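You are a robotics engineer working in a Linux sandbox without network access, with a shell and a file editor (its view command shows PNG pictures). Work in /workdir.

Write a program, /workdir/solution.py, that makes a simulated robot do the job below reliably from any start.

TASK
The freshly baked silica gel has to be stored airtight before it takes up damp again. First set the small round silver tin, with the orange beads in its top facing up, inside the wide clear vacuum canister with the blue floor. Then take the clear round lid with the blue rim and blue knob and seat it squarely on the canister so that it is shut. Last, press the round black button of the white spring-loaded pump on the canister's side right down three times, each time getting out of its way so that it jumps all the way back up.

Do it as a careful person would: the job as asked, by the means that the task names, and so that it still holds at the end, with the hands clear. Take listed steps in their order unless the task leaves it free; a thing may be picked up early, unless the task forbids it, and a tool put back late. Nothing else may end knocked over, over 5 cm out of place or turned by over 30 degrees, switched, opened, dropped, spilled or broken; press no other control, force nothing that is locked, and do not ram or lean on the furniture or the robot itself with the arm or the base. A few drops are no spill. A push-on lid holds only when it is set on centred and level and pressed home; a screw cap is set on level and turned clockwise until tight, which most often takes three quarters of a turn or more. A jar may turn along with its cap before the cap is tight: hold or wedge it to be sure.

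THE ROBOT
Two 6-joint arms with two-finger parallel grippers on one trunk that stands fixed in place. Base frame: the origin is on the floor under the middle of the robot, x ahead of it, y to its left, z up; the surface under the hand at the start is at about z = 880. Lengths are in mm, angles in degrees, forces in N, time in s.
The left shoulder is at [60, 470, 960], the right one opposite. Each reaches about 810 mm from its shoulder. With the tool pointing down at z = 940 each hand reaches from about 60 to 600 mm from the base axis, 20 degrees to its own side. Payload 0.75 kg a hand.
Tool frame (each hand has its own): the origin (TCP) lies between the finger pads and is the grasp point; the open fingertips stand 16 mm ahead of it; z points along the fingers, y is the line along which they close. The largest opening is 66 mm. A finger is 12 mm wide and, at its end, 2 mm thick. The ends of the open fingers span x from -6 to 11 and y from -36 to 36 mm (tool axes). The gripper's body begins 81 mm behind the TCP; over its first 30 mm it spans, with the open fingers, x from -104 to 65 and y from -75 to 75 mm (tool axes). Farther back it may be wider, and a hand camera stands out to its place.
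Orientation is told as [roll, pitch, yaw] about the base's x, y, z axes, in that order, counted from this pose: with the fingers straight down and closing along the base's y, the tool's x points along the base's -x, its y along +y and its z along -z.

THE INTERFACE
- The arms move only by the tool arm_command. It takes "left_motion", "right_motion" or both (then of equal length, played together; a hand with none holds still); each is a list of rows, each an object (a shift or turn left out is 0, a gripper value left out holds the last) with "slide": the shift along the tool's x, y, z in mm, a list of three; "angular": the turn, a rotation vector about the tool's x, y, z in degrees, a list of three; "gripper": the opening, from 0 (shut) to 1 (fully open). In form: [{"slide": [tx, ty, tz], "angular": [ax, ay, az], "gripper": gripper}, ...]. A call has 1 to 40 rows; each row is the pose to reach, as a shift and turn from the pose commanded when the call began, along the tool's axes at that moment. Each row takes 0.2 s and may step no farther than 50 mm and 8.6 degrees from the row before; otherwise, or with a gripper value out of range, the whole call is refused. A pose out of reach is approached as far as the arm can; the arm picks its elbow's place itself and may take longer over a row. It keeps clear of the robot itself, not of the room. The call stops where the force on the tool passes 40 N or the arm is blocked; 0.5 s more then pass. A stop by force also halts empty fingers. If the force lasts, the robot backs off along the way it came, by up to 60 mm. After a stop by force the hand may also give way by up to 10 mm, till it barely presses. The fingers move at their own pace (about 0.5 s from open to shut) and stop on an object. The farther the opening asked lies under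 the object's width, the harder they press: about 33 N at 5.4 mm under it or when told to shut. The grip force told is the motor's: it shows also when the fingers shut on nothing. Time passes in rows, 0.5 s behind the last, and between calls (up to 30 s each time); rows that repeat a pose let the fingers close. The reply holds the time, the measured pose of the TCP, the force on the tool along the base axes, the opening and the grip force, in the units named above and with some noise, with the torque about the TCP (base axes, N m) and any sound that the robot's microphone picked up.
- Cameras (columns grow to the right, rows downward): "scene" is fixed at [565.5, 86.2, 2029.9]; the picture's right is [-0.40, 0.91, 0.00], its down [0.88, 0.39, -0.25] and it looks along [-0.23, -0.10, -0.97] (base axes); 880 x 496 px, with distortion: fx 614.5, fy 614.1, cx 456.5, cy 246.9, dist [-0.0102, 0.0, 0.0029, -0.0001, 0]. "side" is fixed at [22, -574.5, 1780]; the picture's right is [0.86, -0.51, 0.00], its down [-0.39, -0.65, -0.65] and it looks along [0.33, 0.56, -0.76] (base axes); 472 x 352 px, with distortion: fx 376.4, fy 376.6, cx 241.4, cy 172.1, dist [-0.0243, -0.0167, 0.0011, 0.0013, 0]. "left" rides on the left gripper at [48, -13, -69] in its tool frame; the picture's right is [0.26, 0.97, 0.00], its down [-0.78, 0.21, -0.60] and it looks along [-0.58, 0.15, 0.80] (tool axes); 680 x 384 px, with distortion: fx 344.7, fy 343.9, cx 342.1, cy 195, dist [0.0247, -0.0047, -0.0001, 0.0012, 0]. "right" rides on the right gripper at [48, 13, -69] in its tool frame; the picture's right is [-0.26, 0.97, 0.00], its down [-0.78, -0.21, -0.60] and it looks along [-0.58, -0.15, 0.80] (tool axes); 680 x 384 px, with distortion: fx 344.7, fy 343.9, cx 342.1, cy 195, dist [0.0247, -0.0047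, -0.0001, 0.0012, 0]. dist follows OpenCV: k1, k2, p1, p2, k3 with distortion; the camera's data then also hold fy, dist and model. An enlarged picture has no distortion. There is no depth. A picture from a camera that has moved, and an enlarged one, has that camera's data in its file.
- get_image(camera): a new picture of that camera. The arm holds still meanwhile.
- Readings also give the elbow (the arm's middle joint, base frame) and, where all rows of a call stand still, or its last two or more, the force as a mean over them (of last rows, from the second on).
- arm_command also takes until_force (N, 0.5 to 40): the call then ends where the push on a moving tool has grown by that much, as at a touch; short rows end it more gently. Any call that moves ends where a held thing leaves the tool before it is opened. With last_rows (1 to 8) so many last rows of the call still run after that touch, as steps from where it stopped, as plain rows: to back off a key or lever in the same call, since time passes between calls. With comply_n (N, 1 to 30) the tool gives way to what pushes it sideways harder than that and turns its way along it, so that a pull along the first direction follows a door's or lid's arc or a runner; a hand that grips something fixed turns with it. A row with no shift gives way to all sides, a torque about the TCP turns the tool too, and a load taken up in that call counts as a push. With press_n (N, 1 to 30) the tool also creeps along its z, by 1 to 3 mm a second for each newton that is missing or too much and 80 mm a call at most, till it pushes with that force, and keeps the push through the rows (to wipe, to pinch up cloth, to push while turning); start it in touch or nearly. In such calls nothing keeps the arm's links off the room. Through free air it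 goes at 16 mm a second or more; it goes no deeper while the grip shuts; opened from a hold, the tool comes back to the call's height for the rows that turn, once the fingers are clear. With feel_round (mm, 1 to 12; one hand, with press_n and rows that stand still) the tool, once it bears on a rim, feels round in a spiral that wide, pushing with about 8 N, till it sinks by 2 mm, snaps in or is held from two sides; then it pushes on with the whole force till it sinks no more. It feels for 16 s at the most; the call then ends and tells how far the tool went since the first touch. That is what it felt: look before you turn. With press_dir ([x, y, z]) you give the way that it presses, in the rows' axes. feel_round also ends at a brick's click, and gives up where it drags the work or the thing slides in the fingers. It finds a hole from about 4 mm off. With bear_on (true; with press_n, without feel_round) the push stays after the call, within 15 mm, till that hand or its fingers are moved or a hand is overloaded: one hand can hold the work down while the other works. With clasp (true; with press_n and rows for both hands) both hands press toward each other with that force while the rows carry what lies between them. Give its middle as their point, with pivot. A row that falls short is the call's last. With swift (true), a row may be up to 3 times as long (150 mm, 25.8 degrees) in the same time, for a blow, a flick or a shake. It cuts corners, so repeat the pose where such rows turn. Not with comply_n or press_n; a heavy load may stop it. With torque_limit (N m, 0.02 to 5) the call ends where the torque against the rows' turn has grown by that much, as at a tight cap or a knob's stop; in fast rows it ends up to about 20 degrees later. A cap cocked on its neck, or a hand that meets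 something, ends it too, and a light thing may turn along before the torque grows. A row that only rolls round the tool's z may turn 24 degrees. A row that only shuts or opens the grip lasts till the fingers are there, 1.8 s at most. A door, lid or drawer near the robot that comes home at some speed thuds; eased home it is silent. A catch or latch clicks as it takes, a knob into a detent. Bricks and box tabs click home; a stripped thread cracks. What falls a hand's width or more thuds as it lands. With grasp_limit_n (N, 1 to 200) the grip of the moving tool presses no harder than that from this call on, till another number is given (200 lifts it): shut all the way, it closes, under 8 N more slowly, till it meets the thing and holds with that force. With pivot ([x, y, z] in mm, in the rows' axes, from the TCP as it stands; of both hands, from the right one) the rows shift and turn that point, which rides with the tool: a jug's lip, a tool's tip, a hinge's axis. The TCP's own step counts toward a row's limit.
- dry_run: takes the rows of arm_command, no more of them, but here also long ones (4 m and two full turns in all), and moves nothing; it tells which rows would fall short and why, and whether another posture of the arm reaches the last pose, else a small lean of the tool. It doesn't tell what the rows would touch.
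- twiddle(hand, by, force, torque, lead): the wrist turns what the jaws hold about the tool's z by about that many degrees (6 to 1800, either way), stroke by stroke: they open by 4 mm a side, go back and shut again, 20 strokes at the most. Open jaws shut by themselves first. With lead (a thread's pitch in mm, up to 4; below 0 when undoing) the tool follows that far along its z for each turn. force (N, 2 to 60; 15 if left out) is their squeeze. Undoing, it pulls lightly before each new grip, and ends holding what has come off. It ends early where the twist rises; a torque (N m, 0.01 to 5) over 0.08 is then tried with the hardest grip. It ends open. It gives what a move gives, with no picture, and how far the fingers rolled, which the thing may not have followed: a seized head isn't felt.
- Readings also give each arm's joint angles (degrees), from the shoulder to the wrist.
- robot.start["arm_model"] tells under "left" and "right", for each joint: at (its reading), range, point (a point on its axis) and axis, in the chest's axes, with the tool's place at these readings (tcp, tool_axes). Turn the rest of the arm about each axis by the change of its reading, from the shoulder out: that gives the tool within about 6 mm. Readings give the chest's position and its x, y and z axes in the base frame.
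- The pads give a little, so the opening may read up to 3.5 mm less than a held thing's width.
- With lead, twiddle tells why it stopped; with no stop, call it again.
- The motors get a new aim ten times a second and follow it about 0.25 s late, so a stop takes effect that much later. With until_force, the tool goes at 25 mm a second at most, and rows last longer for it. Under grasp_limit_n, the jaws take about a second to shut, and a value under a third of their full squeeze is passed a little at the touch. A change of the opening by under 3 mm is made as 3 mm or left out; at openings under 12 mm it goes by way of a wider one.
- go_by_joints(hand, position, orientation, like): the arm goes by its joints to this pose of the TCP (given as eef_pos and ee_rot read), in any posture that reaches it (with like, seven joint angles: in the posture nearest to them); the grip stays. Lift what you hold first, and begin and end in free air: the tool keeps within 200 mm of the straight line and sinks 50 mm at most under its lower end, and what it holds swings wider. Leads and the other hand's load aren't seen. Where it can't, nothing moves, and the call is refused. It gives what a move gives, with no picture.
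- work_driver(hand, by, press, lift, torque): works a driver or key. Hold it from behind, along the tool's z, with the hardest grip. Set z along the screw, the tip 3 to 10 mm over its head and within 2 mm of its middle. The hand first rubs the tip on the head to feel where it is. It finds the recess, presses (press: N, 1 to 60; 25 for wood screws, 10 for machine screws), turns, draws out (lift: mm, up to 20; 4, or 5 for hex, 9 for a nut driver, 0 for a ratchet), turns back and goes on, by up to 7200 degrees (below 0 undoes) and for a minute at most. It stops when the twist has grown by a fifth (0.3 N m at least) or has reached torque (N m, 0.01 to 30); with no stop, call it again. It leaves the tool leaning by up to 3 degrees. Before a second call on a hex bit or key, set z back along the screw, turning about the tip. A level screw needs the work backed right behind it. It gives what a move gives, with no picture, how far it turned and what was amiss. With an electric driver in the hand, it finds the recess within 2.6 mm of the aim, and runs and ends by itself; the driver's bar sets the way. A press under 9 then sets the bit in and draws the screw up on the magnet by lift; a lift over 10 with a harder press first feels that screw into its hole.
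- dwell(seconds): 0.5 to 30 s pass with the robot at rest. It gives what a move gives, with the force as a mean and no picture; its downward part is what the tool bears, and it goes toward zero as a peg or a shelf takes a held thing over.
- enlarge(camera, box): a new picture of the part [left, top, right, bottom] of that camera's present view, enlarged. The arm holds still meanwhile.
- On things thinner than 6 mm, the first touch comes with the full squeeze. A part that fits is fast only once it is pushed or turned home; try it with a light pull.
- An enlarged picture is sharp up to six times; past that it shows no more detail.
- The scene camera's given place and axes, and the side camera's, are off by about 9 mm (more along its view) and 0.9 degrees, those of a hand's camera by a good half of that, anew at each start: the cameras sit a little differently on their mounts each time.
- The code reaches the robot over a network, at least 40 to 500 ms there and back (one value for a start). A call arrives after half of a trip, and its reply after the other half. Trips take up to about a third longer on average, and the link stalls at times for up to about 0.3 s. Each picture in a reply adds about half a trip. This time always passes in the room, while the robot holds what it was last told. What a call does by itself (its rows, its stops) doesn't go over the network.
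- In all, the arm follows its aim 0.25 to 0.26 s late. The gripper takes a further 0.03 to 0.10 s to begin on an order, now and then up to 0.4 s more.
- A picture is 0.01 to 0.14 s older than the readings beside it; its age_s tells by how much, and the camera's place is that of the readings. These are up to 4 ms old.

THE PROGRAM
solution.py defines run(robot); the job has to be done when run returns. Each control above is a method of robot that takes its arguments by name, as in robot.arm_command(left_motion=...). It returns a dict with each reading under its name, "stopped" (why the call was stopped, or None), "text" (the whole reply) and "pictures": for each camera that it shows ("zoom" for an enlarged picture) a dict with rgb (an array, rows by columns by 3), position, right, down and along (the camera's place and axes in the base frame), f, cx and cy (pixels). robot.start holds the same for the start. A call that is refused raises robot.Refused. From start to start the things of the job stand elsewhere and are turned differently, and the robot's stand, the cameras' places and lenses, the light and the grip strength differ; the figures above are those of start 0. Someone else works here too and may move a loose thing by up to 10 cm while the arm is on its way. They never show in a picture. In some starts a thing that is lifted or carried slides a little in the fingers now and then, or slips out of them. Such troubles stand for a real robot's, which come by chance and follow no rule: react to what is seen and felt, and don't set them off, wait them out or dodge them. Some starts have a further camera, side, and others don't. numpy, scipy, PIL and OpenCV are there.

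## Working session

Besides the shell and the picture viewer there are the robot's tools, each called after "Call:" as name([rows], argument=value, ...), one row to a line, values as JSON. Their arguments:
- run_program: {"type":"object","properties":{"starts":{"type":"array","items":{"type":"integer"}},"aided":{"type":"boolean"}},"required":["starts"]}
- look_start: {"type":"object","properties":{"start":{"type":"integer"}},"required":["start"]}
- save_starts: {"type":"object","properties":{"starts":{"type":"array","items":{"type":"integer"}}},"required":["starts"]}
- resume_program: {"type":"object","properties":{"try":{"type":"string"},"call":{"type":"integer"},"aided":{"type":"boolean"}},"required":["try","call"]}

Start 0 reads:
time: 0.0
left_eef_pos: [300.3, 469.9, 1157.7]
left_ee_rot: [0.1, 0.4, 0.1]
left_wrist_force: [0.6, -0.7, 0.7]
left_ft_torque: [0.03, -0.04, 0.03]
left_width: 66.0
left_grasp_force: 0.0
left_joint angles: [0.1, -19.3, 0.0, 90.8, -0.1, 108.9, 0.1]
left_elbow: [17.0, 469.9, 1262.9]
right_eef_pos: [300.6, -470.0, 1158.1]
right_ee_rot: [0.0, 0.4, 0.0]
right_wrist_force: [-0.5, -0.6, -0.1]
right_ft_torque: [0.02, -0.06, 0.01]
right_width: 66.0
right_grasp_force: 0.1
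right_joint angles: [0.0, -19.2, 0.0, 90.8, 0.0, 108.9, -0.1]
right_elbow: [18.0, -470.0, 1263.0]
chest position: [-0.1, 0.0, 960.1]
chest axes: [[1.0, 0.0, 0.0], [0.0, 1.0, 0.0], [0.0, 0.0, 1.0]]
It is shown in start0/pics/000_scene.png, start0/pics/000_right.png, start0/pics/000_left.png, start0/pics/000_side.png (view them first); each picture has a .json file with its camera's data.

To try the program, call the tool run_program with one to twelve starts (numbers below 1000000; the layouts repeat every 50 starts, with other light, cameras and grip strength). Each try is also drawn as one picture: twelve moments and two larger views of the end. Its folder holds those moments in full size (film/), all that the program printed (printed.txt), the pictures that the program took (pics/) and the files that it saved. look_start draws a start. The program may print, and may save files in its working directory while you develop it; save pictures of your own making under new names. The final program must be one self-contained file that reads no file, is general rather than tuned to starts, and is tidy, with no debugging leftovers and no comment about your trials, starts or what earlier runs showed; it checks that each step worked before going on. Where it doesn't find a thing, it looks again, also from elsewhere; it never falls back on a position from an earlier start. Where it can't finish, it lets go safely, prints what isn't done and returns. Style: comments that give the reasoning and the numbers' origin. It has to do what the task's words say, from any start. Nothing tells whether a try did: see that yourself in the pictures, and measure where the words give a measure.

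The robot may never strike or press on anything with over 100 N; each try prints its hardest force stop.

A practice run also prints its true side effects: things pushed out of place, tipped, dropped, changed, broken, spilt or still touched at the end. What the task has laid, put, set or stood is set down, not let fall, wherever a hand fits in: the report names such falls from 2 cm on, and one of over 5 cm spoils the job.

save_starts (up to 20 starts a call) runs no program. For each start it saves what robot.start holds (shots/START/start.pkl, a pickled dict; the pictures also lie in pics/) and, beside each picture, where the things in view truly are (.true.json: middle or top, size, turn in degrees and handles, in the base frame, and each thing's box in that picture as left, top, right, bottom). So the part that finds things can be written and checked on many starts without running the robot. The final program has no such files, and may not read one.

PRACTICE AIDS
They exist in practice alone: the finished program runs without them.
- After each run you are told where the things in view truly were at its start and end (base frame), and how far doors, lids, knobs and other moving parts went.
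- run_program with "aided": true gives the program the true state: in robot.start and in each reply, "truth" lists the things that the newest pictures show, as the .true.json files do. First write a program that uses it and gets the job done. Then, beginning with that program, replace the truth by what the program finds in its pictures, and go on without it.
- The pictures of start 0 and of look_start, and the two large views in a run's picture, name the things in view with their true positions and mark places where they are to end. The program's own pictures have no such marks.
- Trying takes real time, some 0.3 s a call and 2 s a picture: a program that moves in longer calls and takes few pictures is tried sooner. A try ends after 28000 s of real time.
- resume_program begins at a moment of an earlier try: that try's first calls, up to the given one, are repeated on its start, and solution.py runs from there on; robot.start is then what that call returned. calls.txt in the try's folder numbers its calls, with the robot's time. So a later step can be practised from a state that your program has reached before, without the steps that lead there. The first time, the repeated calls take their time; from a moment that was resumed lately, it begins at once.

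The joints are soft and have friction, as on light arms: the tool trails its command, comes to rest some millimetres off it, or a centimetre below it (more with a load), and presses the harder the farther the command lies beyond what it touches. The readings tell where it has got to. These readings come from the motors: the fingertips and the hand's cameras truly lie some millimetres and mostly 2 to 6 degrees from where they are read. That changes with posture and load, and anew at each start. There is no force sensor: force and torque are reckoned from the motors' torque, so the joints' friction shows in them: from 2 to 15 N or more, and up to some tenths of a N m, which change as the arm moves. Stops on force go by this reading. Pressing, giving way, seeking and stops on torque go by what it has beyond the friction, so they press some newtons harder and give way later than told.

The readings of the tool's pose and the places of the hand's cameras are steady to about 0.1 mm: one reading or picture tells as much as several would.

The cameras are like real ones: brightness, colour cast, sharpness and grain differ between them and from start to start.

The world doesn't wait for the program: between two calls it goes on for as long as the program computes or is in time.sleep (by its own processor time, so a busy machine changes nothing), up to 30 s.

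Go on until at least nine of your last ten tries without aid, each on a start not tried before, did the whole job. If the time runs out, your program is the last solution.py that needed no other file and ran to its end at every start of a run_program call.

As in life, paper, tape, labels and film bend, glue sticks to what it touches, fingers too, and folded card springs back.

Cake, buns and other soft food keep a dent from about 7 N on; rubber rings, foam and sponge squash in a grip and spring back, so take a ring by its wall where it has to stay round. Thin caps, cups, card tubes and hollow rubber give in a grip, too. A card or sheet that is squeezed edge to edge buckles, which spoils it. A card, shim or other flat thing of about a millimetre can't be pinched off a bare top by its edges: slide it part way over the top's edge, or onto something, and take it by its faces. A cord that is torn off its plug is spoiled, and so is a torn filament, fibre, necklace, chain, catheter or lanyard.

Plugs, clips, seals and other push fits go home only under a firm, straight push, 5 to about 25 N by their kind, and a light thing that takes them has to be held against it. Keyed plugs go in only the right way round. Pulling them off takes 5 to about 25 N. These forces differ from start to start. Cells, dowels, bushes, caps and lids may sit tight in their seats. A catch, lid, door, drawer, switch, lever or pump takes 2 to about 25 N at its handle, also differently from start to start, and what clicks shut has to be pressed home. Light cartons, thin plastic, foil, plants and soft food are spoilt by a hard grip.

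```bash
cd /workdir; ls -laR . | head -60; cat start0/pics/*.json; nproc; python3 -c "import cv2, scipy, numpy; print(cv2.__version__, scipy.__version__, numpy.__version__)"
```

```text
.:
total 16
drwxr-xr-x  4 agent agent 4096 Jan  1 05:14 .
drwxr-xr-x 22 root  root  4096 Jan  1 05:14 ..
drwxr-xr-x  2 agent agent 4096 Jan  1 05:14 pics
drwxr-xr-x  3 agent agent 4096 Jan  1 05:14 start0

./pics:
total 8
drwxr-xr-x 2 agent agent 4096 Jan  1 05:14 .
drwxr-xr-x 4 agent agent 4096 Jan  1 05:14 ..

./start0:
total 12
drwxr-xr-x 3 agent agent 4096 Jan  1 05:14 .
drwxr-xr-x 4 agent agent 4096 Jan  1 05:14 ..
drwxr-xr-x 2 agent agent 4096 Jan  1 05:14 pics

./start0/pics:
total 1712
drwxr-xr-x 2 agent agent   4096 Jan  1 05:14 .
drwxr-xr-x 3 agent agent   4096 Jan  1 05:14 ..
-rw-r--r-- 1 agent agent    272 Jan  1  1970 000_left.json
-rw-r--r-- 1 agent agent 388171 Jan  1  1970 000_left.png
-rw-r--r-- 1 agent agent    276 Jan  1  1970 000_right.json
-rw-r--r-- 1 agent agent 322751 Jan  1  1970 000_right.png
-rw-r--r-- 1 agent agent    270 Jan  1  1970 000_scene.json
-rw-r--r-- 1 agent agent 716298 Jan  1  1970 000_scene.png
-rw-r--r-- 1 agent agent    275 Jan  1  1970 000_side.json
-rw-r--r-- 1 agent agent 296105 Jan  1  1970 000_side.png
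{"position": [253.7, 457.2, 1227.2], "right": [-0.2575, 0.9663, 0.002], "down": [0.7803, 0.2066, 0.5903], "along": [0.57, 0.1536, -0.8071], "f": 344.7, "cx": 342.1, "cy": 195.0, "fy": 343.9, "dist": [0.0247, -0.0047, -0.0001, 0.0012, 0], "model": "radial", "age_s": 0.078}{"position": [254.2, -455.9, 1226.7], "right": [0.2558, 0.9667, -0.0024], "down": [0.7806, -0.2051, 0.5904], "along": [0.5702, -0.153, -0.8071], "f": 344.7, "cx": 342.1, "cy": 195.0, "fy": 343.9, "dist": [0.0247, -0.0047, -0.0001, 0.0012, 0], "model": "radial", "age_s": 0.09}{"position": [565.5, 86.2, 2029.9], "right": [-0.4046, 0.9145, 0.0], "down": [0.8848, 0.3914, -0.253], "along": [-0.2314, -0.1024, -0.9675], "f": 614.5, "cx": 456.5, "cy": 246.9, "fy": 614.1, "dist": [-0.0102, 0.0, 0.0029, -0.0001, 0], "model": "radial", "age_s": 0.092}{"position": [22.0, -574.5, 1780.0], "right": [0.8615, -0.5078, 0.0], "down": [-0.3855, -0.6541, -0.6508], "along": [0.3304, 0.5606, -0.7593], "f": 376.4, "cx": 241.4, "cy": 172.1, "fy": 376.6, "dist": [-0.0243, -0.0167, 0.0011, 0.0013, 0], "model": "radial", "age_s": 0.097}2
4.12.0 1.16.1 2.3.5
```

View /workdir/start0/pics/000_scene.png

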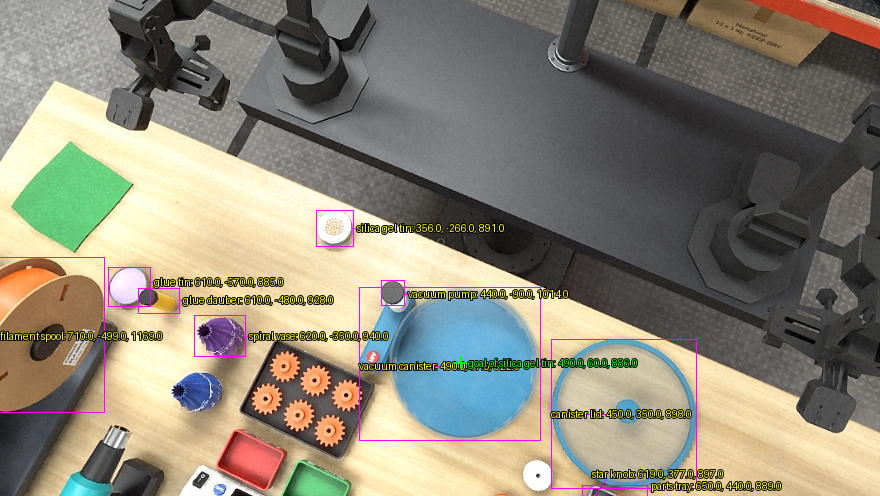

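View /workdir/start0/pics/000_right.png

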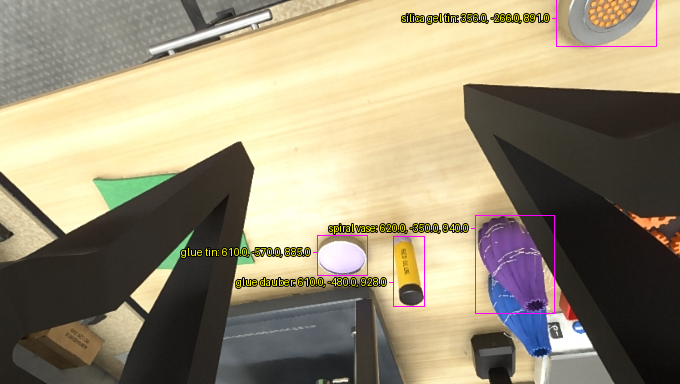

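View /workdir/start0/pics/000_left.png

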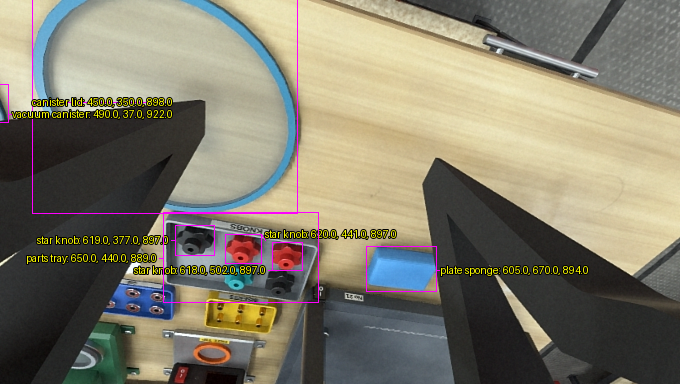

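View /workdir/start0/pics/000_side.png

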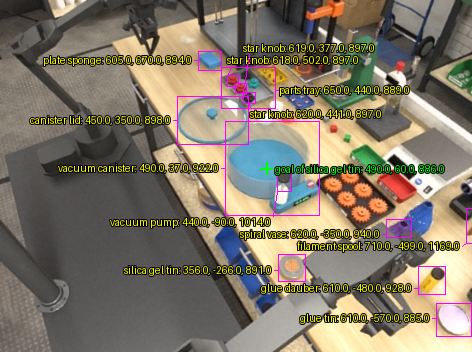

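Call:
save_starts(starts=[0,1,2,3,4,5,6,7,8,9,10,11,12,13,14,15,16,17,18,19])

```text
shots/0: start.pkl, pics/000_scene.true.json, pics/000_right.true.json, pics/000_left.true.json, pics/000_side.true.json
shots/1: start.pkl, pics/000_scene.true.json, pics/000_right.true.json, pics/000_left.true.json, pics/000_side.true.json
shots/2: start.pkl, pics/000_scene.true.json, pics/000_right.true.json, pics/000_left.true.json, pics/000_side.true.json
shots/3: start.pkl, pics/000_scene.true.json, pics/000_right.true.json, pics/000_left.true.json, pics/000_side.true.json
shots/4: start.pkl, pics/000_scene.true.json, pics/000_right.true.json, pics/000_left.true.json, pics/000_side.true.json
shots/5: start.pkl, pics/000_scene.true.json, pics/000_right.true.json, pics/000_left.true.json, pics/000_side.true.json
shots/6: start.pkl, pics/000_scene.true.json, pics/000_right.true.json, pics/000_left.true.json, pics/000_side.true.json
shots/7: start.pkl, pics/000_scene.true.json, pics/000_right.true.json, pics/000_left.true.json, pics/000_side.true.json
shots/8: start.pkl, pics/000_scene.true.json, pics/000_right.true.json, pics/000_left.true.json, pics/000_side.true.json
shots/9: start.pkl, pics/000_scene.true.json, pics/000_right.true.json, pics/000_left.true.json, pics/000_side.true.json
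shots/10: start.pkl, pics/000_scene.true.json, pics/000_right.true.json, pics/000_left.true.json, pics/000_side.true.json
shots/11: start.pkl, pics/000_scene.true.json, pics/000_right.true.json, pics/000_left.true.json, pics/000_side.true.json
shots/12: start.pkl, pics/000_scene.true.json, pics/000_right.true.json, pics/000_left.true.json, pics/000_side.true.json
shots/13: start.pkl, pics/000_scene.true.json, pics/000_right.true.json, pics/000_left.true.json, pics/000_side.true.json
shots/14: start.pkl, pics/000_scene.true.json, pics/000_right.true.json, pics/000_left.true.json, pics/000_side.true.json
shots/15: start.pkl, pics/000_scene.true.json, pics/000_right.true.json, pics/000_left.true.json, pics/000_side.true.json
shots/16: start.pkl, pics/000_scene.true.json, pics/000_right.true.json, pics/000_left.true.json, pics/000_side.true.json
shots/17: start.pkl, pics/000_scene.true.json, pics/000_right.true.json, pics/000_left.true.json, pics/000_side.true.json
shots/18: start.pkl, pics/000_scene.true.json, pics/000_right.true.json, pics/000_left.true.json, pics/000_side.true.json
shots/19: start.pkl, pics/000_scene.true.json, pics/000_right.true.json, pics/000_left.true.json, pics/000_side.true.json
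```

```bash
cd /workdir; ls -R shots | head -40; cat shots/0/pics/*scene*.true.json
```

```text
shots:
0
1
10
11
12
13
14
15
16
17
18
19
2
3
4
5
6
7
8
9

shots/0:
pics
start.pkl

shots/0/pics:
000_left.json
000_left.png
000_left.true.json
000_right.json
000_right.png
000_right.true.json
000_scene.json
000_scene.png
000_scene.true.json
000_side.json
000_side.png
000_side.true.json

{"time_s": 0.0, "things": [{"name": "silica gel tin", "centre": [356.0, -266.0, 891.0], "size": [66.0, 66.0, 22.0], "yaw": 155.0, "tilt": 0, "foot_top_z": [880.0, 902.0], "box": [316, 210, 353, 246]}, {"name": "vacuum canister inside", "top": [490.0, 60.0, 886.0], "size": [224.0, 224.0], "yaw": 0.0}, {"name": "canister lid", "centre": [450.0, 350.0, 898.0], "size": [252.0, 252.0, 37.0], "yaw": 90.0, "tilt": 0, "foot_top_z": [880.0, 917.0], "handles": [[450.0, 350.0, 911.0]], "box": [551, 339, 696, 488]}, {"name": "vacuum canister", "centre": [490.0, 37.0, 922.0], "size": [252.0, 298.0, 85.0], "yaw": 0.0, "tilt": 0, "foot_top_z": [880.0, 965.0], "box": [359, 287, 540, 440]}, {"name": "vacuum pump", "centre": [440.0, -90.0, 1014.0], "handles": [[440.0, -90.0, 1027.0]], "moves": "slides", "axis": [0.0, 0.0, -1.0], "now": -0.0, "shut_open": [0.0, 45.0], "box": [381, 280, 404, 305]}, {"name": "glue dauber", "centre": [610.0, -480.0, 928.0], "size": [29.0, 29.0, 97.0], "yaw": -90.0, "tilt": 0, "foot_top_z": [880.0, 977.0], "box": [138, 288, 179, 313]}, {"name": "filament spool", "centre": [710.0, -499.0, 1169.0], "size": [200.0, 200.0, 64.0], "yaw": -180.0, "tilt": 90, "foot_top_z": [1069.0, 1269.0], "box": [-4, 257, 104, 412]}, {"name": "spiral vase", "centre": [620.0, -350.0, 940.0], "size": [66.0, 66.0, 120.0], "yaw": -43.0, "tilt": 0, "foot_top_z": [880.0, 1000.0], "box": [194, 315, 245, 356]},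 {"name": "star knob", "centre": [618.0, 502.0, 897.0], "size": [44.0, 44.0, 26.0], "yaw": 68.0, "tilt": 0, "foot_top_z": [884.0, 910.0]}, {"name": "star knob", "centre": [620.0, 441.0, 897.0], "size": [44.0, 44.0, 26.0], "yaw": 36.0, "tilt": 0, "foot_top_z": [884.0, 910.0]}, {"name": "star knob", "centre": [619.0, 377.0, 897.0], "size": [44.0, 44.0, 26.0], "yaw": 31.0, "tilt": 0, "foot_top_z": [884.0, 910.0], "box": [592, 498, 618, 509]}, {"name": "glue tin", "centre": [610.0, -570.0, 885.0], "size": [70.0, 70.0, 11.0], "yaw": 90.0, "tilt": 0, "foot_top_z": [880.0, 891.0], "box": [108, 267, 150, 306]}, {"name": "parts tray", "centre": [650.0, 440.0, 889.0], "size": [200.0, 130.0, 18.0], "yaw": -90.0, "tilt": 0, "foot_top_z": [880.0, 898.0], "box": [582, 485, 647, 509]}, {"name": "plate sponge", "centre": [605.0, 670.0, 894.0], "corners": [[574.0, 711.0, 896.0], [580.0, 625.0, 896.0], [636.0, 629.0, 892.0], [630.0, 715.0, 896.0]], "top_z": 908.0}]}
```

Call:
save_starts(starts=[20,21,22,23,24,25,26,27,28,29,30,31,32,33,34,35,36,37,38,39])

```text
shots/20: start.pkl, pics/000_scene.true.json, pics/000_right.true.json, pics/000_left.true.json, pics/000_side.true.json
shots/21: start.pkl, pics/000_scene.true.json, pics/000_right.true.json, pics/000_left.true.json, pics/000_side.true.json
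shots/22: start.pkl, pics/000_scene.true.json, pics/000_right.true.json, pics/000_left.true.json, pics/000_side.true.json
shots/23: start.pkl, pics/000_scene.true.json, pics/000_right.true.json, pics/000_left.true.json, pics/000_side.true.json
shots/24: start.pkl, pics/000_scene.true.json, pics/000_right.true.json, pics/000_left.true.json, pics/000_side.true.json
shots/25: start.pkl, pics/000_scene.true.json, pics/000_right.true.json, pics/000_left.true.json, pics/000_side.true.json
shots/26: start.pkl, pics/000_scene.true.json, pics/000_right.true.json, pics/000_left.true.json, pics/000_side.true.json
shots/27: start.pkl, pics/000_scene.true.json, pics/000_right.true.json, pics/000_left.true.json, pics/000_side.true.json
shots/28: start.pkl, pics/000_scene.true.json, pics/000_right.true.json, pics/000_left.true.json, pics/000_side.true.json
shots/29: start.pkl, pics/000_scene.true.json, pics/000_right.true.json, pics/000_left.true.json, pics/000_side.true.json
shots/30: start.pkl, pics/000_scene.true.json, pics/000_right.true.json, pics/000_left.true.json, pics/000_side.true.json
shots/31: start.pkl, pics/000_scene.true.json, pics/000_right.true.json, pics/000_left.true.json, pics/000_side.true.json
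shots/32: start.pkl, pics/000_scene.true.json, pics/000_right.true.json, pics/000_left.true.json, pics/000_side.true.json
shots/33: start.pkl, pics/000_scene.true.json, pics/000_right.true.json, pics/000_left.true.json, pics/000_side.true.json
shots/34: start.pkl, pics/000_scene.true.json, pics/000_right.true.json, pics/000_left.true.json, pics/000_side.true.json
shots/35: start.pkl, pics/000_scene.true.json, pics/000_right.true.json, pics/000_left.true.json, pics/000_side.true.json
shots/36: start.pkl, pics/000_scene.true.json, pics/000_right.true.json, pics/000_left.true.json, pics/000_side.true.json
shots/37: start.pkl, pics/000_scene.true.json, pics/000_right.true.json, pics/000_left.true.json, pics/000_side.true.json
shots/38: start.pkl, pics/000_scene.true.json, pics/000_right.true.json, pics/000_left.true.json, pics/000_side.true.json
shots/39: start.pkl, pics/000_scene.true.json, pics/000_right.true.json, pics/000_left.true.json, pics/000_side.true.json
```

```bash
cd /workdir; cat > tab.py <<'E'
import json,glob,pickle,sys
for s in sorted(int(p.split('/')[1]) for p in glob.glob('shots/*/')):
    T={}
    for f in glob.glob(f'shots/{s}/pics/*.true.json'):
        for t in json.load(open(f))['things']: T.setdefault(t['name'],t)
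    st=pickle.load(open(f'shots/{s}/start.pkl','rb'))
    g=lambda n,k: T.get(n,{}).get(k)
    print(s,'tin',g('silica gel tin','centre'),g('silica gel tin','size'),g('silica gel tin','tilt'),'can',g('vacuum canister inside','top'),g('vacuum canister inside','size'),g('vacuum canister','yaw'),g('vacuum canister','size'),'lid',g('canister lid','centre'),g('canister lid','size'),'pump',g('vacuum pump','handles'),g('vacuum pump','shut_open'),list(st['pictures']), st['pictures']['scene']['position'])
E
python3 tab.py; python3 -c "
import pickle
st=pickle.load(open('shots/0/start.pkl','rb'))
for k,v in st.items():
    if k!='pictures': print(k,repr(v))
for k,v in st['pictures']['scene'].items(): print(k, type(v), v if k!='rgb' else v.shape)
"
```

```text
0 tin [356.0, -266.0, 891.0] [66.0, 66.0, 22.0] 0 can [490.0, 60.0, 886.0] [224.0, 224.0] 0.0 [252.0, 298.0, 85.0] lid [450.0, 350.0, 898.0] [252.0, 252.0, 37.0] pump [[440.0, -90.0, 1027.0]] [0.0, 45.0] ['scene', 'right', 'left', 'side'] [ 565.5   86.2 2029.9]
1 tin [504.0, -288.0, 891.0] [66.0, 66.0, 22.0] 0 can [490.0, 10.0, 886.0] [224.0, 224.0] 0.0 [252.0, 298.0, 85.0] lid [450.0, 300.0, 898.0] [252.0, 252.0, 37.0] pump [[440.0, -140.0, 1027.0]] [0.0, 45.0] ['scene', 'right', 'left', 'side'] [ 587.1   78.5 2001.6]
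2 tin [503.0, -224.0, 891.0] [66.0, 66.0, 22.0] 0 can [490.0, 10.0, 886.0] [224.0, 224.0] 0.0 [252.0, 298.0, 85.0] lid [450.0, 300.0, 898.0] [252.0, 252.0, 37.0] pump [[440.0, -140.0, 1027.0]] [0.0, 45.0] ['scene', 'right', 'left', 'side'] [ 478.3  128.3 1982.5]
3 tin [352.0, -226.0, 891.0] [66.0, 66.0, 22.0] 0 can [490.0, 60.0, 886.0] [224.0, 224.0] 0.0 [252.0, 298.0, 85.0] lid [450.0, 350.0, 898.0] [252.0, 252.0, 37.0] pump [[440.0, -90.0, 1027.0]] [0.0, 45.0] ['scene', 'right', 'left', 'side'] [ 770.8  209.5 2248.6]
4 tin [487.0, -231.0, 891.0] [66.0, 66.0, 22.0] 0 can [490.0, 60.0, 886.0] [224.0, 224.0] 0.0 [252.0, 298.0, 85.0] lid [450.0, 350.0, 898.0] [252.0, 252.0, 37.0] pump [[440.0, -90.0, 1027.0]] [0.0, 45.0] ['scene', 'right', 'left', 'side'] [ 514.1  100.5 2049.9]
5 tin [406.0, -249.0, 891.0] [66.0, 66.0, 22.0] 0 can [490.0, 10.0, 886.0] [224.0, 224.0] 0.0 [252.0, 298.0, 85.0] lid [450.0, 300.0, 898.0] [252.0, 252.0, 37.0] pump [[440.0, -140.0, 1027.0]] [0.0, 45.0] ['scene', 'right', 'left', 'side'] [ 568.9  301.8 1937. ]
6 tin [418.0, -260.0, 891.0] [66.0, 66.0, 22.0] 0 can [490.0, 10.0, 886.0] [224.0, 224.0] 0.0 [252.0, 298.0, 85.0] lid [450.0, 300.0, 898.0] [252.0, 252.0, 37.0] pump [[440.0, -140.0, 1027.0]] [0.0, 45.0] ['scene', 'right', 'left', 'side'] [ 568.   206.2 1960.3]
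7 tin [398.0, -283.0, 891.0] [66.0, 66.0, 22.0] 0 can [490.0, 10.0, 886.0] [224.0, 224.0] 0.0 [252.0, 298.0, 85.0] lid [450.0, 300.0, 898.0] [252.0, 252.0, 37.0] pump [[440.0, -140.0, 1027.0]] [0.0, 45.0] ['scene', 'right', 'left', 'side'] [ 512.9 -182.2 1937.2]
8 tin [499.0, -295.0, 891.0] [66.0, 66.0, 22.0] 0 can [405.0, -16.0, 886.0] [224.0, 224.0] -1.0 [252.0, 298.0, 85.0] lid [450.0, 250.0, 898.0] [252.0, 252.0, 37.0] pump [[353.0, -165.0, 1027.0]] [0.0, 45.0] ['scene', 'right', 'left', 'side'] [ 394.3  431.6 1959.4]
9 tin [407.0, -271.0, 891.0] [66.0, 66.0, 22.0] 0 can [490.0, 10.0, 886.0] [224.0, 224.0] 0.0 [252.0, 298.0, 85.0] lid [450.0, 300.0, 898.0] [252.0, 252.0, 37.0] pump [[440.0, -140.0, 1027.0]] [0.0, 45.0] ['scene', 'right', 'left', 'side'] [ 495.7   92.9 1986.4]
10 tin [455.0, -349.0, 891.0] [66.0, 66.0, 22.0] 0 can [487.0, -34.0, 886.0] [224.0, 224.0] -4.0 [252.0, 298.0, 85.0] lid [500.0, 300.0, 898.0] [252.0, 252.0, 37.0] pump [[427.0, -180.0, 1027.0]] [0.0, 45.0] ['scene', 'right', 'left', 'side'] [ 729.4   90.  1971.8]
11 tin [510.0, -334.0, 891.0] [66.0, 66.0, 22.0] 0 can [490.0, 10.0, 886.0] [224.0, 224.0] 0.0 [252.0, 298.0, 85.0] lid [450.0, 300.0, 898.0] [252.0, 252.0, 37.0] pump [[440.0, -140.0, 1027.0]] [0.0, 45.0] ['scene', 'right', 'left', 'side'] [ 254.4  124.3 2024.2]
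12 tin [490.0, -237.0, 891.0] [66.0, 66.0, 22.0] 0 can [540.0, 10.0, 886.0] [224.0, 224.0] 0.0 [252.0, 298.0, 85.0] lid [500.0, 300.0, 898.0] [252.0, 252.0, 37.0] pump [[490.0, -140.0, 1027.0]] [0.0, 45.0] ['scene', 'right', 'left', 'side'] [ 680.2 -109.7 1920.6]
13 tin [370.0, -297.0, 891.0] [66.0, 66.0, 22.0] 0 can [490.0, 10.0, 886.0] [224.0, 224.0] 0.0 [252.0, 298.0, 85.0] lid [450.0, 300.0, 898.0] [252.0, 252.0, 37.0] pump [[440.0, -140.0, 1027.0]] [0.0, 45.0] ['scene', 'right', 'left', 'side'] [ 646.9  157.8 1952.1]
14 tin [430.0, -318.0, 891.0] [66.0, 66.0, 22.0] 0 can [540.0, 10.0, 886.0] [224.0, 224.0] 0.0 [252.0, 298.0, 85.0] lid [500.0, 300.0, 898.0] [252.0, 252.0, 37.0] pump [[490.0, -140.0, 1027.0]] [0.0, 45.0] ['scene', 'right', 'left', 'side'] [ 287.1   79.  1993.8]
15 tin [469.0, -274.0, 891.0] [66.0, 66.0, 22.0] 0 can [490.0, 10.0, 886.0] [224.0, 224.0] 0.0 [252.0, 298.0, 85.0] lid [450.0, 300.0, 898.0] [252.0, 252.0, 37.0] pump [[440.0, -140.0, 1027.0]] [0.0, 45.0] ['scene', 'right', 'left', 'side'] [ 697.8  149.9 1949.5]
16 tin [396.0, -314.0, 891.0] [66.0, 66.0, 22.0] 0 can [490.0, -40.0, 886.0] [224.0, 224.0] 0.0 [252.0, 298.0, 85.0] lid [450.0, 250.0, 898.0] [252.0, 252.0, 37.0] pump [[440.0, -190.0, 1027.0]] [0.0, 45.0] ['scene', 'right', 'left', 'side'] [ 376.8  210.2 1997.6]
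17 tin [387.0, -315.0, 891.0] [66.0, 66.0, 22.0] 0 can [490.0, 10.0, 886.0] [224.0, 224.0] 0.0 [252.0, 298.0, 85.0] lid [450.0, 300.0, 898.0] [252.0, 252.0, 37.0] pump [[440.0, -140.0, 1027.0]] [0.0, 45.0] ['scene', 'right', 'left', 'side'] [ 251.1 -177.6 2309.7]
18 tin [367.0, -170.0, 891.0] [66.0, 66.0, 22.0] 0 can [490.0, 60.0, 886.0] [224.0, 224.0] 0.0 [252.0, 298.0, 85.0] lid [450.0, 350.0, 898.0] [252.0, 252.0, 37.0] pump [[440.0, -90.0, 1027.0]] [0.0, 45.0] ['scene', 'right', 'left', 'side'] [ 644.3  306.7 2255.9]
19 tin [398.0, -225.0, 891.0] [66.0, 66.0, 22.0] 0 can [490.0, 10.0, 886.0] [224.0, 224.0] 0.0 [252.0, 298.0, 85.0] lid [450.0, 300.0, 898.0] [252.0, 252.0, 37.0] pump [[440.0, -140.0, 1027.0]] [0.0, 45.0] ['scene', 'right', 'left', 'side'] [ 510.7  364.6 1920.5]
20 tin [520.0, -177.0, 891.0] [66.0, 66.0, 22.0] 0 can [490.0, 60.0, 886.0] [224.0, 224.0] 0.0 [252.0, 298.0, 85.0] lid [450.0, 350.0, 898.0] [252.0, 252.0, 37.0] pump [[440.0, -90.0, 1027.0]] [0.0, 45.0] ['scene', 'right', 'left', 'side'] [ 467.   173.6 1973.5]
21 tin [425.0, -185.0, 891.0] [66.0, 66.0, 22.0] 0 can [490.0, 60.0, 886.0] [224.0, 224.0] 0.0 [252.0, 298.0, 85.0] lid [450.0, 350.0, 898.0] [252.0, 252.0, 37.0] pump [[440.0, -90.0, 1027.0]] [0.0, 45.0] ['scene', 'right', 'left', 'side'] [ 464.9   93.5 2053.1]
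22 tin [395.0, -123.0, 891.0] [66.0, 66.0, 22.0] 0 can [490.0, 110.0, 886.0] [224.0, 224.0] 0.0 [252.0, 298.0, 85.0] lid [450.0, 400.0, 898.0] [252.0, 252.0, 37.0] pump [[440.0, -40.0, 1027.0]] [0.0, 45.0] ['scene', 'right', 'left', 'side'] [ 584.4   37.1 2060.1]
23 tin [488.0, -356.0, 891.0] [66.0, 66.0, 22.0] 0 can [490.0, 10.0, 886.0] [224.0, 224.0] 0.0 [252.0, 298.0, 85.0] lid [450.0, 300.0, 898.0] [252.0, 252.0, 37.0] pump [[440.0, -140.0, 1027.0]] [0.0, 45.0] ['scene', 'right', 'left', 'side'] [ 638.6  -12.  2004.9]
24 tin [447.0, -229.0, 891.0] [66.0, 66.0, 22.0] 0 can [490.0, 60.0, 886.0] [224.0, 224.0] 0.0 [252.0, 298.0, 85.0] lid [450.0, 350.0, 898.0] [252.0, 252.0, 37.0] pump [[440.0, -90.0, 1027.0]] [0.0, 45.0] ['scene', 'right', 'left', 'side'] [ 508.6    4.4 1968.8]
25 tin [438.0, -249.0, 891.0] [66.0, 66.0, 22.0] 0 can [540.0, 10.0, 886.0] [224.0, 224.0] 0.0 [252.0, 298.0, 85.0] lid [500.0, 300.0, 898.0] [252.0, 252.0, 37.0] pump [[490.0, -140.0, 1027.0]] [0.0, 45.0] ['scene', 'right', 'left', 'side'] [ 701.  -132.1 1908.9]
26 tin [552.0, -279.0, 891.0] [66.0, 66.0, 22.0] 0 can [540.0, -40.0, 886.0] [224.0, 224.0] 0.0 [252.0, 298.0, 85.0] lid [500.0, 250.0, 898.0] [252.0, 252.0, 37.0] pump [[490.0, -190.0, 1027.0]] [0.0, 45.0] ['scene', 'right', 'left', 'side'] [ 646.1  226.6 1974.7]
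27 tin [388.0, -302.0, 891.0] [66.0, 66.0, 22.0] 0 can [490.0, 10.0, 886.0] [224.0, 224.0] 0.0 [252.0, 298.0, 85.0] lid [450.0, 300.0, 898.0] [252.0, 252.0, 37.0] pump [[440.0, -140.0, 1027.0]] [0.0, 45.0] ['scene', 'right', 'left', 'side'] [ 639.5  -97.  1932.9]
28 tin [502.0, -318.0, 891.0] [66.0, 66.0, 22.0] 0 can [540.0, 60.0, 886.0] [224.0, 224.0] 0.0 [252.0, 298.0, 85.0] lid [500.0, 350.0, 898.0] [252.0, 252.0, 37.0] pump [[490.0, -90.0, 1027.0]] [0.0, 45.0] ['scene', 'right', 'left', 'side'] [ 598.4  -12.7 2049.5]
29 tin [364.0, -295.0, 891.0] [66.0, 66.0, 22.0] 0 can [490.0, 10.0, 886.0] [224.0, 224.0] 0.0 [252.0, 298.0, 85.0] lid [450.0, 300.0, 898.0] [252.0, 252.0, 37.0] pump [[440.0, -140.0, 1027.0]] [0.0, 45.0] ['scene', 'right', 'left', 'side'] [ 266.9 -197.3 1951. ]
30 tin [446.0, -282.0, 891.0] [66.0, 66.0, 22.0] 0 can [590.0, 10.0, 886.0] [224.0, 224.0] 0.0 [252.0, 298.0, 85.0] lid [550.0, 300.0, 898.0] [252.0, 252.0, 37.0] pump [[540.0, -140.0, 1027.0]] [0.0, 45.0] ['scene', 'right', 'left', 'side'] [ 726.9  147.7 1989.2]
31 tin [522.0, -276.0, 891.0] [66.0, 66.0, 22.0] 0 can [540.0, -40.0, 886.0] [224.0, 224.0] 0.0 [252.0, 298.0, 85.0] lid [500.0, 250.0, 898.0] [252.0, 252.0, 37.0] pump [[490.0, -190.0, 1027.0]] [0.0, 45.0] ['scene', 'right', 'left', 'side'] [ 793.2   28.2 1936.3]
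32 tin [469.0, -254.0, 891.0] [66.0, 66.0, 22.0] 0 can [420.0, 50.0, 886.0] [224.0, 224.0] -10.0 [252.0, 298.0, 85.0] lid [450.0, 350.0, 898.0] [252.0, 252.0, 37.0] pump [[346.0, -90.0, 1027.0]] [0.0, 45.0] ['scene', 'right', 'left', 'side'] [ 622.2 -191.  1991. ]
33 tin [480.0, -245.0, 891.0] [66.0, 66.0, 22.0] 0 can [490.0, 10.0, 886.0] [224.0, 224.0] 0.0 [252.0, 298.0, 85.0] lid [450.0, 300.0, 898.0] [252.0, 252.0, 37.0] pump [[440.0, -140.0, 1027.0]] [0.0, 45.0] ['scene', 'right', 'left', 'side'] [ 564.1  298.2 1920.9]
34 tin [372.0, -220.0, 891.0] [66.0, 66.0, 22.0] 0 can [490.0, 60.0, 886.0] [224.0, 224.0] 0.0 [252.0, 298.0, 85.0] lid [450.0, 350.0, 898.0] [252.0, 252.0, 37.0] pump [[440.0, -90.0, 1027.0]] [0.0, 45.0] ['scene', 'right', 'left', 'side'] [ 791.6  347.1 2219.2]
35 tin [429.0, -291.0, 891.0] [66.0, 66.0, 22.0] 0 can [540.0, -40.0, 886.0] [224.0, 224.0] 0.0 [252.0, 298.0, 85.0] lid [500.0, 250.0, 898.0] [252.0, 252.0, 37.0] pump [[490.0, -190.0, 1027.0]] [0.0, 45.0] ['scene', 'right', 'left', 'side'] [ 320.   186.1 1985.6]
36 tin [476.0, -370.0, 891.0] [66.0, 66.0, 22.0] 0 can [540.0, 10.0, 886.0] [224.0, 224.0] 0.0 [252.0, 298.0, 85.0] lid [500.0, 300.0, 898.0] [252.0, 252.0, 37.0] pump [[490.0, -140.0, 1027.0]] [0.0, 45.0] ['scene', 'right', 'left', 'side'] [ 324.8  113.5 2027. ]
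37 tin [418.0, -184.0, 891.0] [66.0, 66.0, 22.0] 0 can [490.0, 60.0, 886.0] [224.0, 224.0] 0.0 [252.0, 298.0, 85.0] lid [450.0, 350.0, 898.0] [252.0, 252.0, 37.0] pump [[440.0, -90.0, 1027.0]] [0.0, 45.0] ['scene', 'right', 'left', 'side'] [ 634.4  -28.3 2028.2]
38 tin [438.0, -344.0, 891.0] [66.0, 66.0, 22.0] 0 can [472.0, -61.0, 886.0] [224.0, 224.0] -7.0 [252.0, 298.0, 85.0] lid [500.0, 300.0, 898.0] [252.0, 252.0, 37.0] pump [[404.0, -204.0, 1027.0]] [0.0, 45.0] ['scene', 'right', 'left', 'side'] [ 626.3   45.1 1997.9]
39 tin [514.0, -298.0, 891.0] [66.0, 66.0, 22.0] 0 can [490.0, 10.0, 886.0] [224.0, 224.0] 0.0 [252.0, 298.0, 85.0] lid [450.0, 300.0, 898.0] [252.0, 252.0, 37.0] pump [[440.0, -140.0, 1027.0]] [0.0, 45.0] ['scene', 'right', 'left', 'side'] [ 567.9 -237.5 1947.8]
stopped None
text 'time: 0.0\nleft_eef_pos: [300.3, 469.9, 1157.7]\nleft_ee_rot: [0.1, 0.4, 0.1]\nleft_wrist_force: [0.6, -0.7, 0.7]\nleft_ft_torque: [0.03, -0.04, 0.03]\nleft_width: 66.0\nleft_grasp_force: 0.0\nleft_joint angles: [0.1, -19.3, 0.0, 90.8, -0.1, 108.9, 0.1]\nleft_elbow: [17.0, 469.9, 1262.9]\nright_eef_pos: [300.6, -470.0, 1158.1]\nright_ee_rot: [0.0, 0.4, 0.0]\nright_wrist_force: [-0.5, -0.6, -0.1]\nright_ft_torque: [0.02, -0.06, 0.01]\nright_width: 66.0\nright_grasp_force: 0.1\nright_joint angles: [0.0, -19.2, 0.0, 90.8, 0.0, 108.9, -0.1]\nright_elbow: [18.0, -470.0, 1263.0]\nchest position: [-0.1, 0.0, 960.1]\nchest axes: [[1.0, 0.0, 0.0], [0.0, 1.0, 0.0], [0.0, 0.0, 1.0]]'
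time 0.0
left_eef_pos [300.3, 469.9, 1157.7]
left_ee_rot [0.1, 0.4, 0.1]
left_wrist_force [0.6, -0.7, 0.7]
left_ft_torque [0.03, -0.04, 0.03]
left_width 66.0
left_grasp_force 0.0
left_joint angles [0.1, -19.3, 0.0, 90.8, -0.1, 108.9, 0.1]
left_elbow [17.0, 469.9, 1262.9]
right_eef_pos [300.6, -470.0, 1158.1]
right_ee_rot [0.0, 0.4, 0.0]
right_wrist_force [-0.5, -0.6, -0.1]
right_ft_torque [0.02, -0.06, 0.01]
right_width 66.0
right_grasp_force 0.1
right_joint angles [0.0, -19.2, 0.0, 90.8, 0.0, 108.9, -0.1]
right_elbow [18.0, -470.0, 1263.0]
chest position [-0.1, 0.0, 960.1]
chest axes [[1.0, 0.0, 0.0], [0.0, 1.0, 0.0], [0.0, 0.0, 1.0]]
arm_model {'left': {'at': [0.11, -19.25, 0.0, 90.85, -0.08, 108.89, 0.11], 'range': [[-175.0, 175.0], [-104.0, 70.0], [0.0, 0.0], [2.0, 178.0], [-175.0, 175.0], [-105.0, 126.0], [-175.0, 175.0]], 'point': [[60.0, 470.0, -48.1], [60.0, 470.0, 0.0], [60.0, 470.0, 0.0], [17.3, 470.1, 302.9], [207.1, 469.7, 366.0], [302.0, 469.5, 397.6], [301.1, 469.7, 292.8]], 'axis': [[0.0, 0.0, -1.0], [0.002, 1.0, 0.0], [0.0, 0.0, 0.0], [0.002, 1.0, 0.0], [-0.9489, 0.0019, -0.3157], [0.0015, 1.0, 0.0012], [0.0086, -0.0013, 1.0]], 'slides': [False, False, False, False, False, False, False], 'tcp': [300.3, 469.8, 197.8], 'tool_axes': [[-1.0, -0.0012, 0.0078], [-0.0012, 1.0, 0.0013], [-0.0078, 0.0013, -1.0]]}, 'right': {'at': [-0.04, -19.21, 0.0, 90.78, 0.05, 108.92, -0.06], 'range': [[-175.0, 175.0], [-104.0, 70.0], [0.0, 0.0], [2.0, 178.0], [-175.0, 175.0], [-105.0, 126.0], [-175.0, 175.0]], 'point': [[60.0, -470.0, -48.0], [60.0, -470.0, 0.0], [60.0, -470.0, 0.0], [17.5, -470.0, 302.9], [207.3, -470.1, 366.1], [302.1, -470.2, 397.8], [301.2, -470.1, 293.0]], 'axis': [[0.0, 0.0, 1.0], [0.0007, 1.0, 0.0], [0.0, 0.0, 0.0], [0.0007, 1.0, 0.0], [0.9487, -0.0006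, 0.3162], [0.0004, 1.0, 0.0008], [-0.0086, 0.0008, -1.0]], 'slides': [False, False, False, False, False, False, False], 'tcp': [300.5, -470.0, 198.0], 'tool_axes': [[-1.0, 0.0001, 0.0078], [0.0002, 1.0, 0.0008], [-0.0078, 0.0008, -1.0]]}}
position <class 'numpy.ndarray'> [ 565.5   86.2 2029.9]
right <class 'numpy.ndarray'> [-0.4046  0.9145  0.    ]
down <class 'numpy.ndarray'> [ 0.8848  0.3914 -0.253 ]
along <class 'numpy.ndarray'> [-0.2314 -0.1024 -0.9675]
f <class 'float'> 614.5
cx <class 'float'> 456.5
cy <class 'float'> 246.9
fy <class 'float'> 614.1
dist <class 'numpy.ndarray'> [-0.0102  0.      0.0029 -0.0001  0.    ]
model <class 'str'> radial
age_s <class 'float'> 0.092
rgb <class 'numpy.ndarray'> (496, 880, 3)
```

```bash
cd /workdir; mkdir -p v; cat > mont.py <<'E'
import sys,cv2,numpy as np
def mont(ims,cols,w=None):
    if w: ims=[cv2.resize(i,(w,int(i.shape[0]*w/i.shape[1])),interpolation=cv2.INTER_AREA if w<i.shape[1] else cv2.INTER_CUBIC) for i in ims]
    H=max(i.shape[0] for i in ims);W=max(i.shape[1] for i in ims)
    R=(len(ims)+cols-1)//cols
    o=np.zeros((R*H,cols*W,3),np.uint8)
    for k,i in enumerate(ims): o[k//cols*H:k//cols*H+i.shape[0],k%cols*W:k%cols*W+i.shape[1]]=i
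    return o
if __name__=='__main__':
    out,cols,w=sys.argv[1],int(sys.argv[2]),int(sys.argv[3])
    ims=[]
    for f in sys.argv[4:]:
        i=cv2.imread(f); cv2.putText(i,f[-32:],(5,18),0,0.55,(0,0,255),2); ims.append(i)
    cv2.imwrite(out,mont(ims,cols,w))
E
python3 mont.py v/a.png 3 640 shots/{1,2,3,7,8,10,11,12,17,29,30,32}/pics/000_scene.png
python3 - <<'E'
import cv2
from mont import mont
a=cv2.imread('shots/0/pics/000_scene.png')[190:496,290:720]
b=cv2.imread('shots/0/pics/000_side.png')[80:300,160:360]
cv2.imwrite('v/b.png',mont([cv2.resize(a,None,fx=2.5,fy=2.5,interpolation=cv2.INTER_CUBIC),cv2.resize(b,None,fx=3.5,fy=3.5,interpolation=cv2.INTER_CUBIC)],2)[:, :1775])
E
```

```text
(no output)
```

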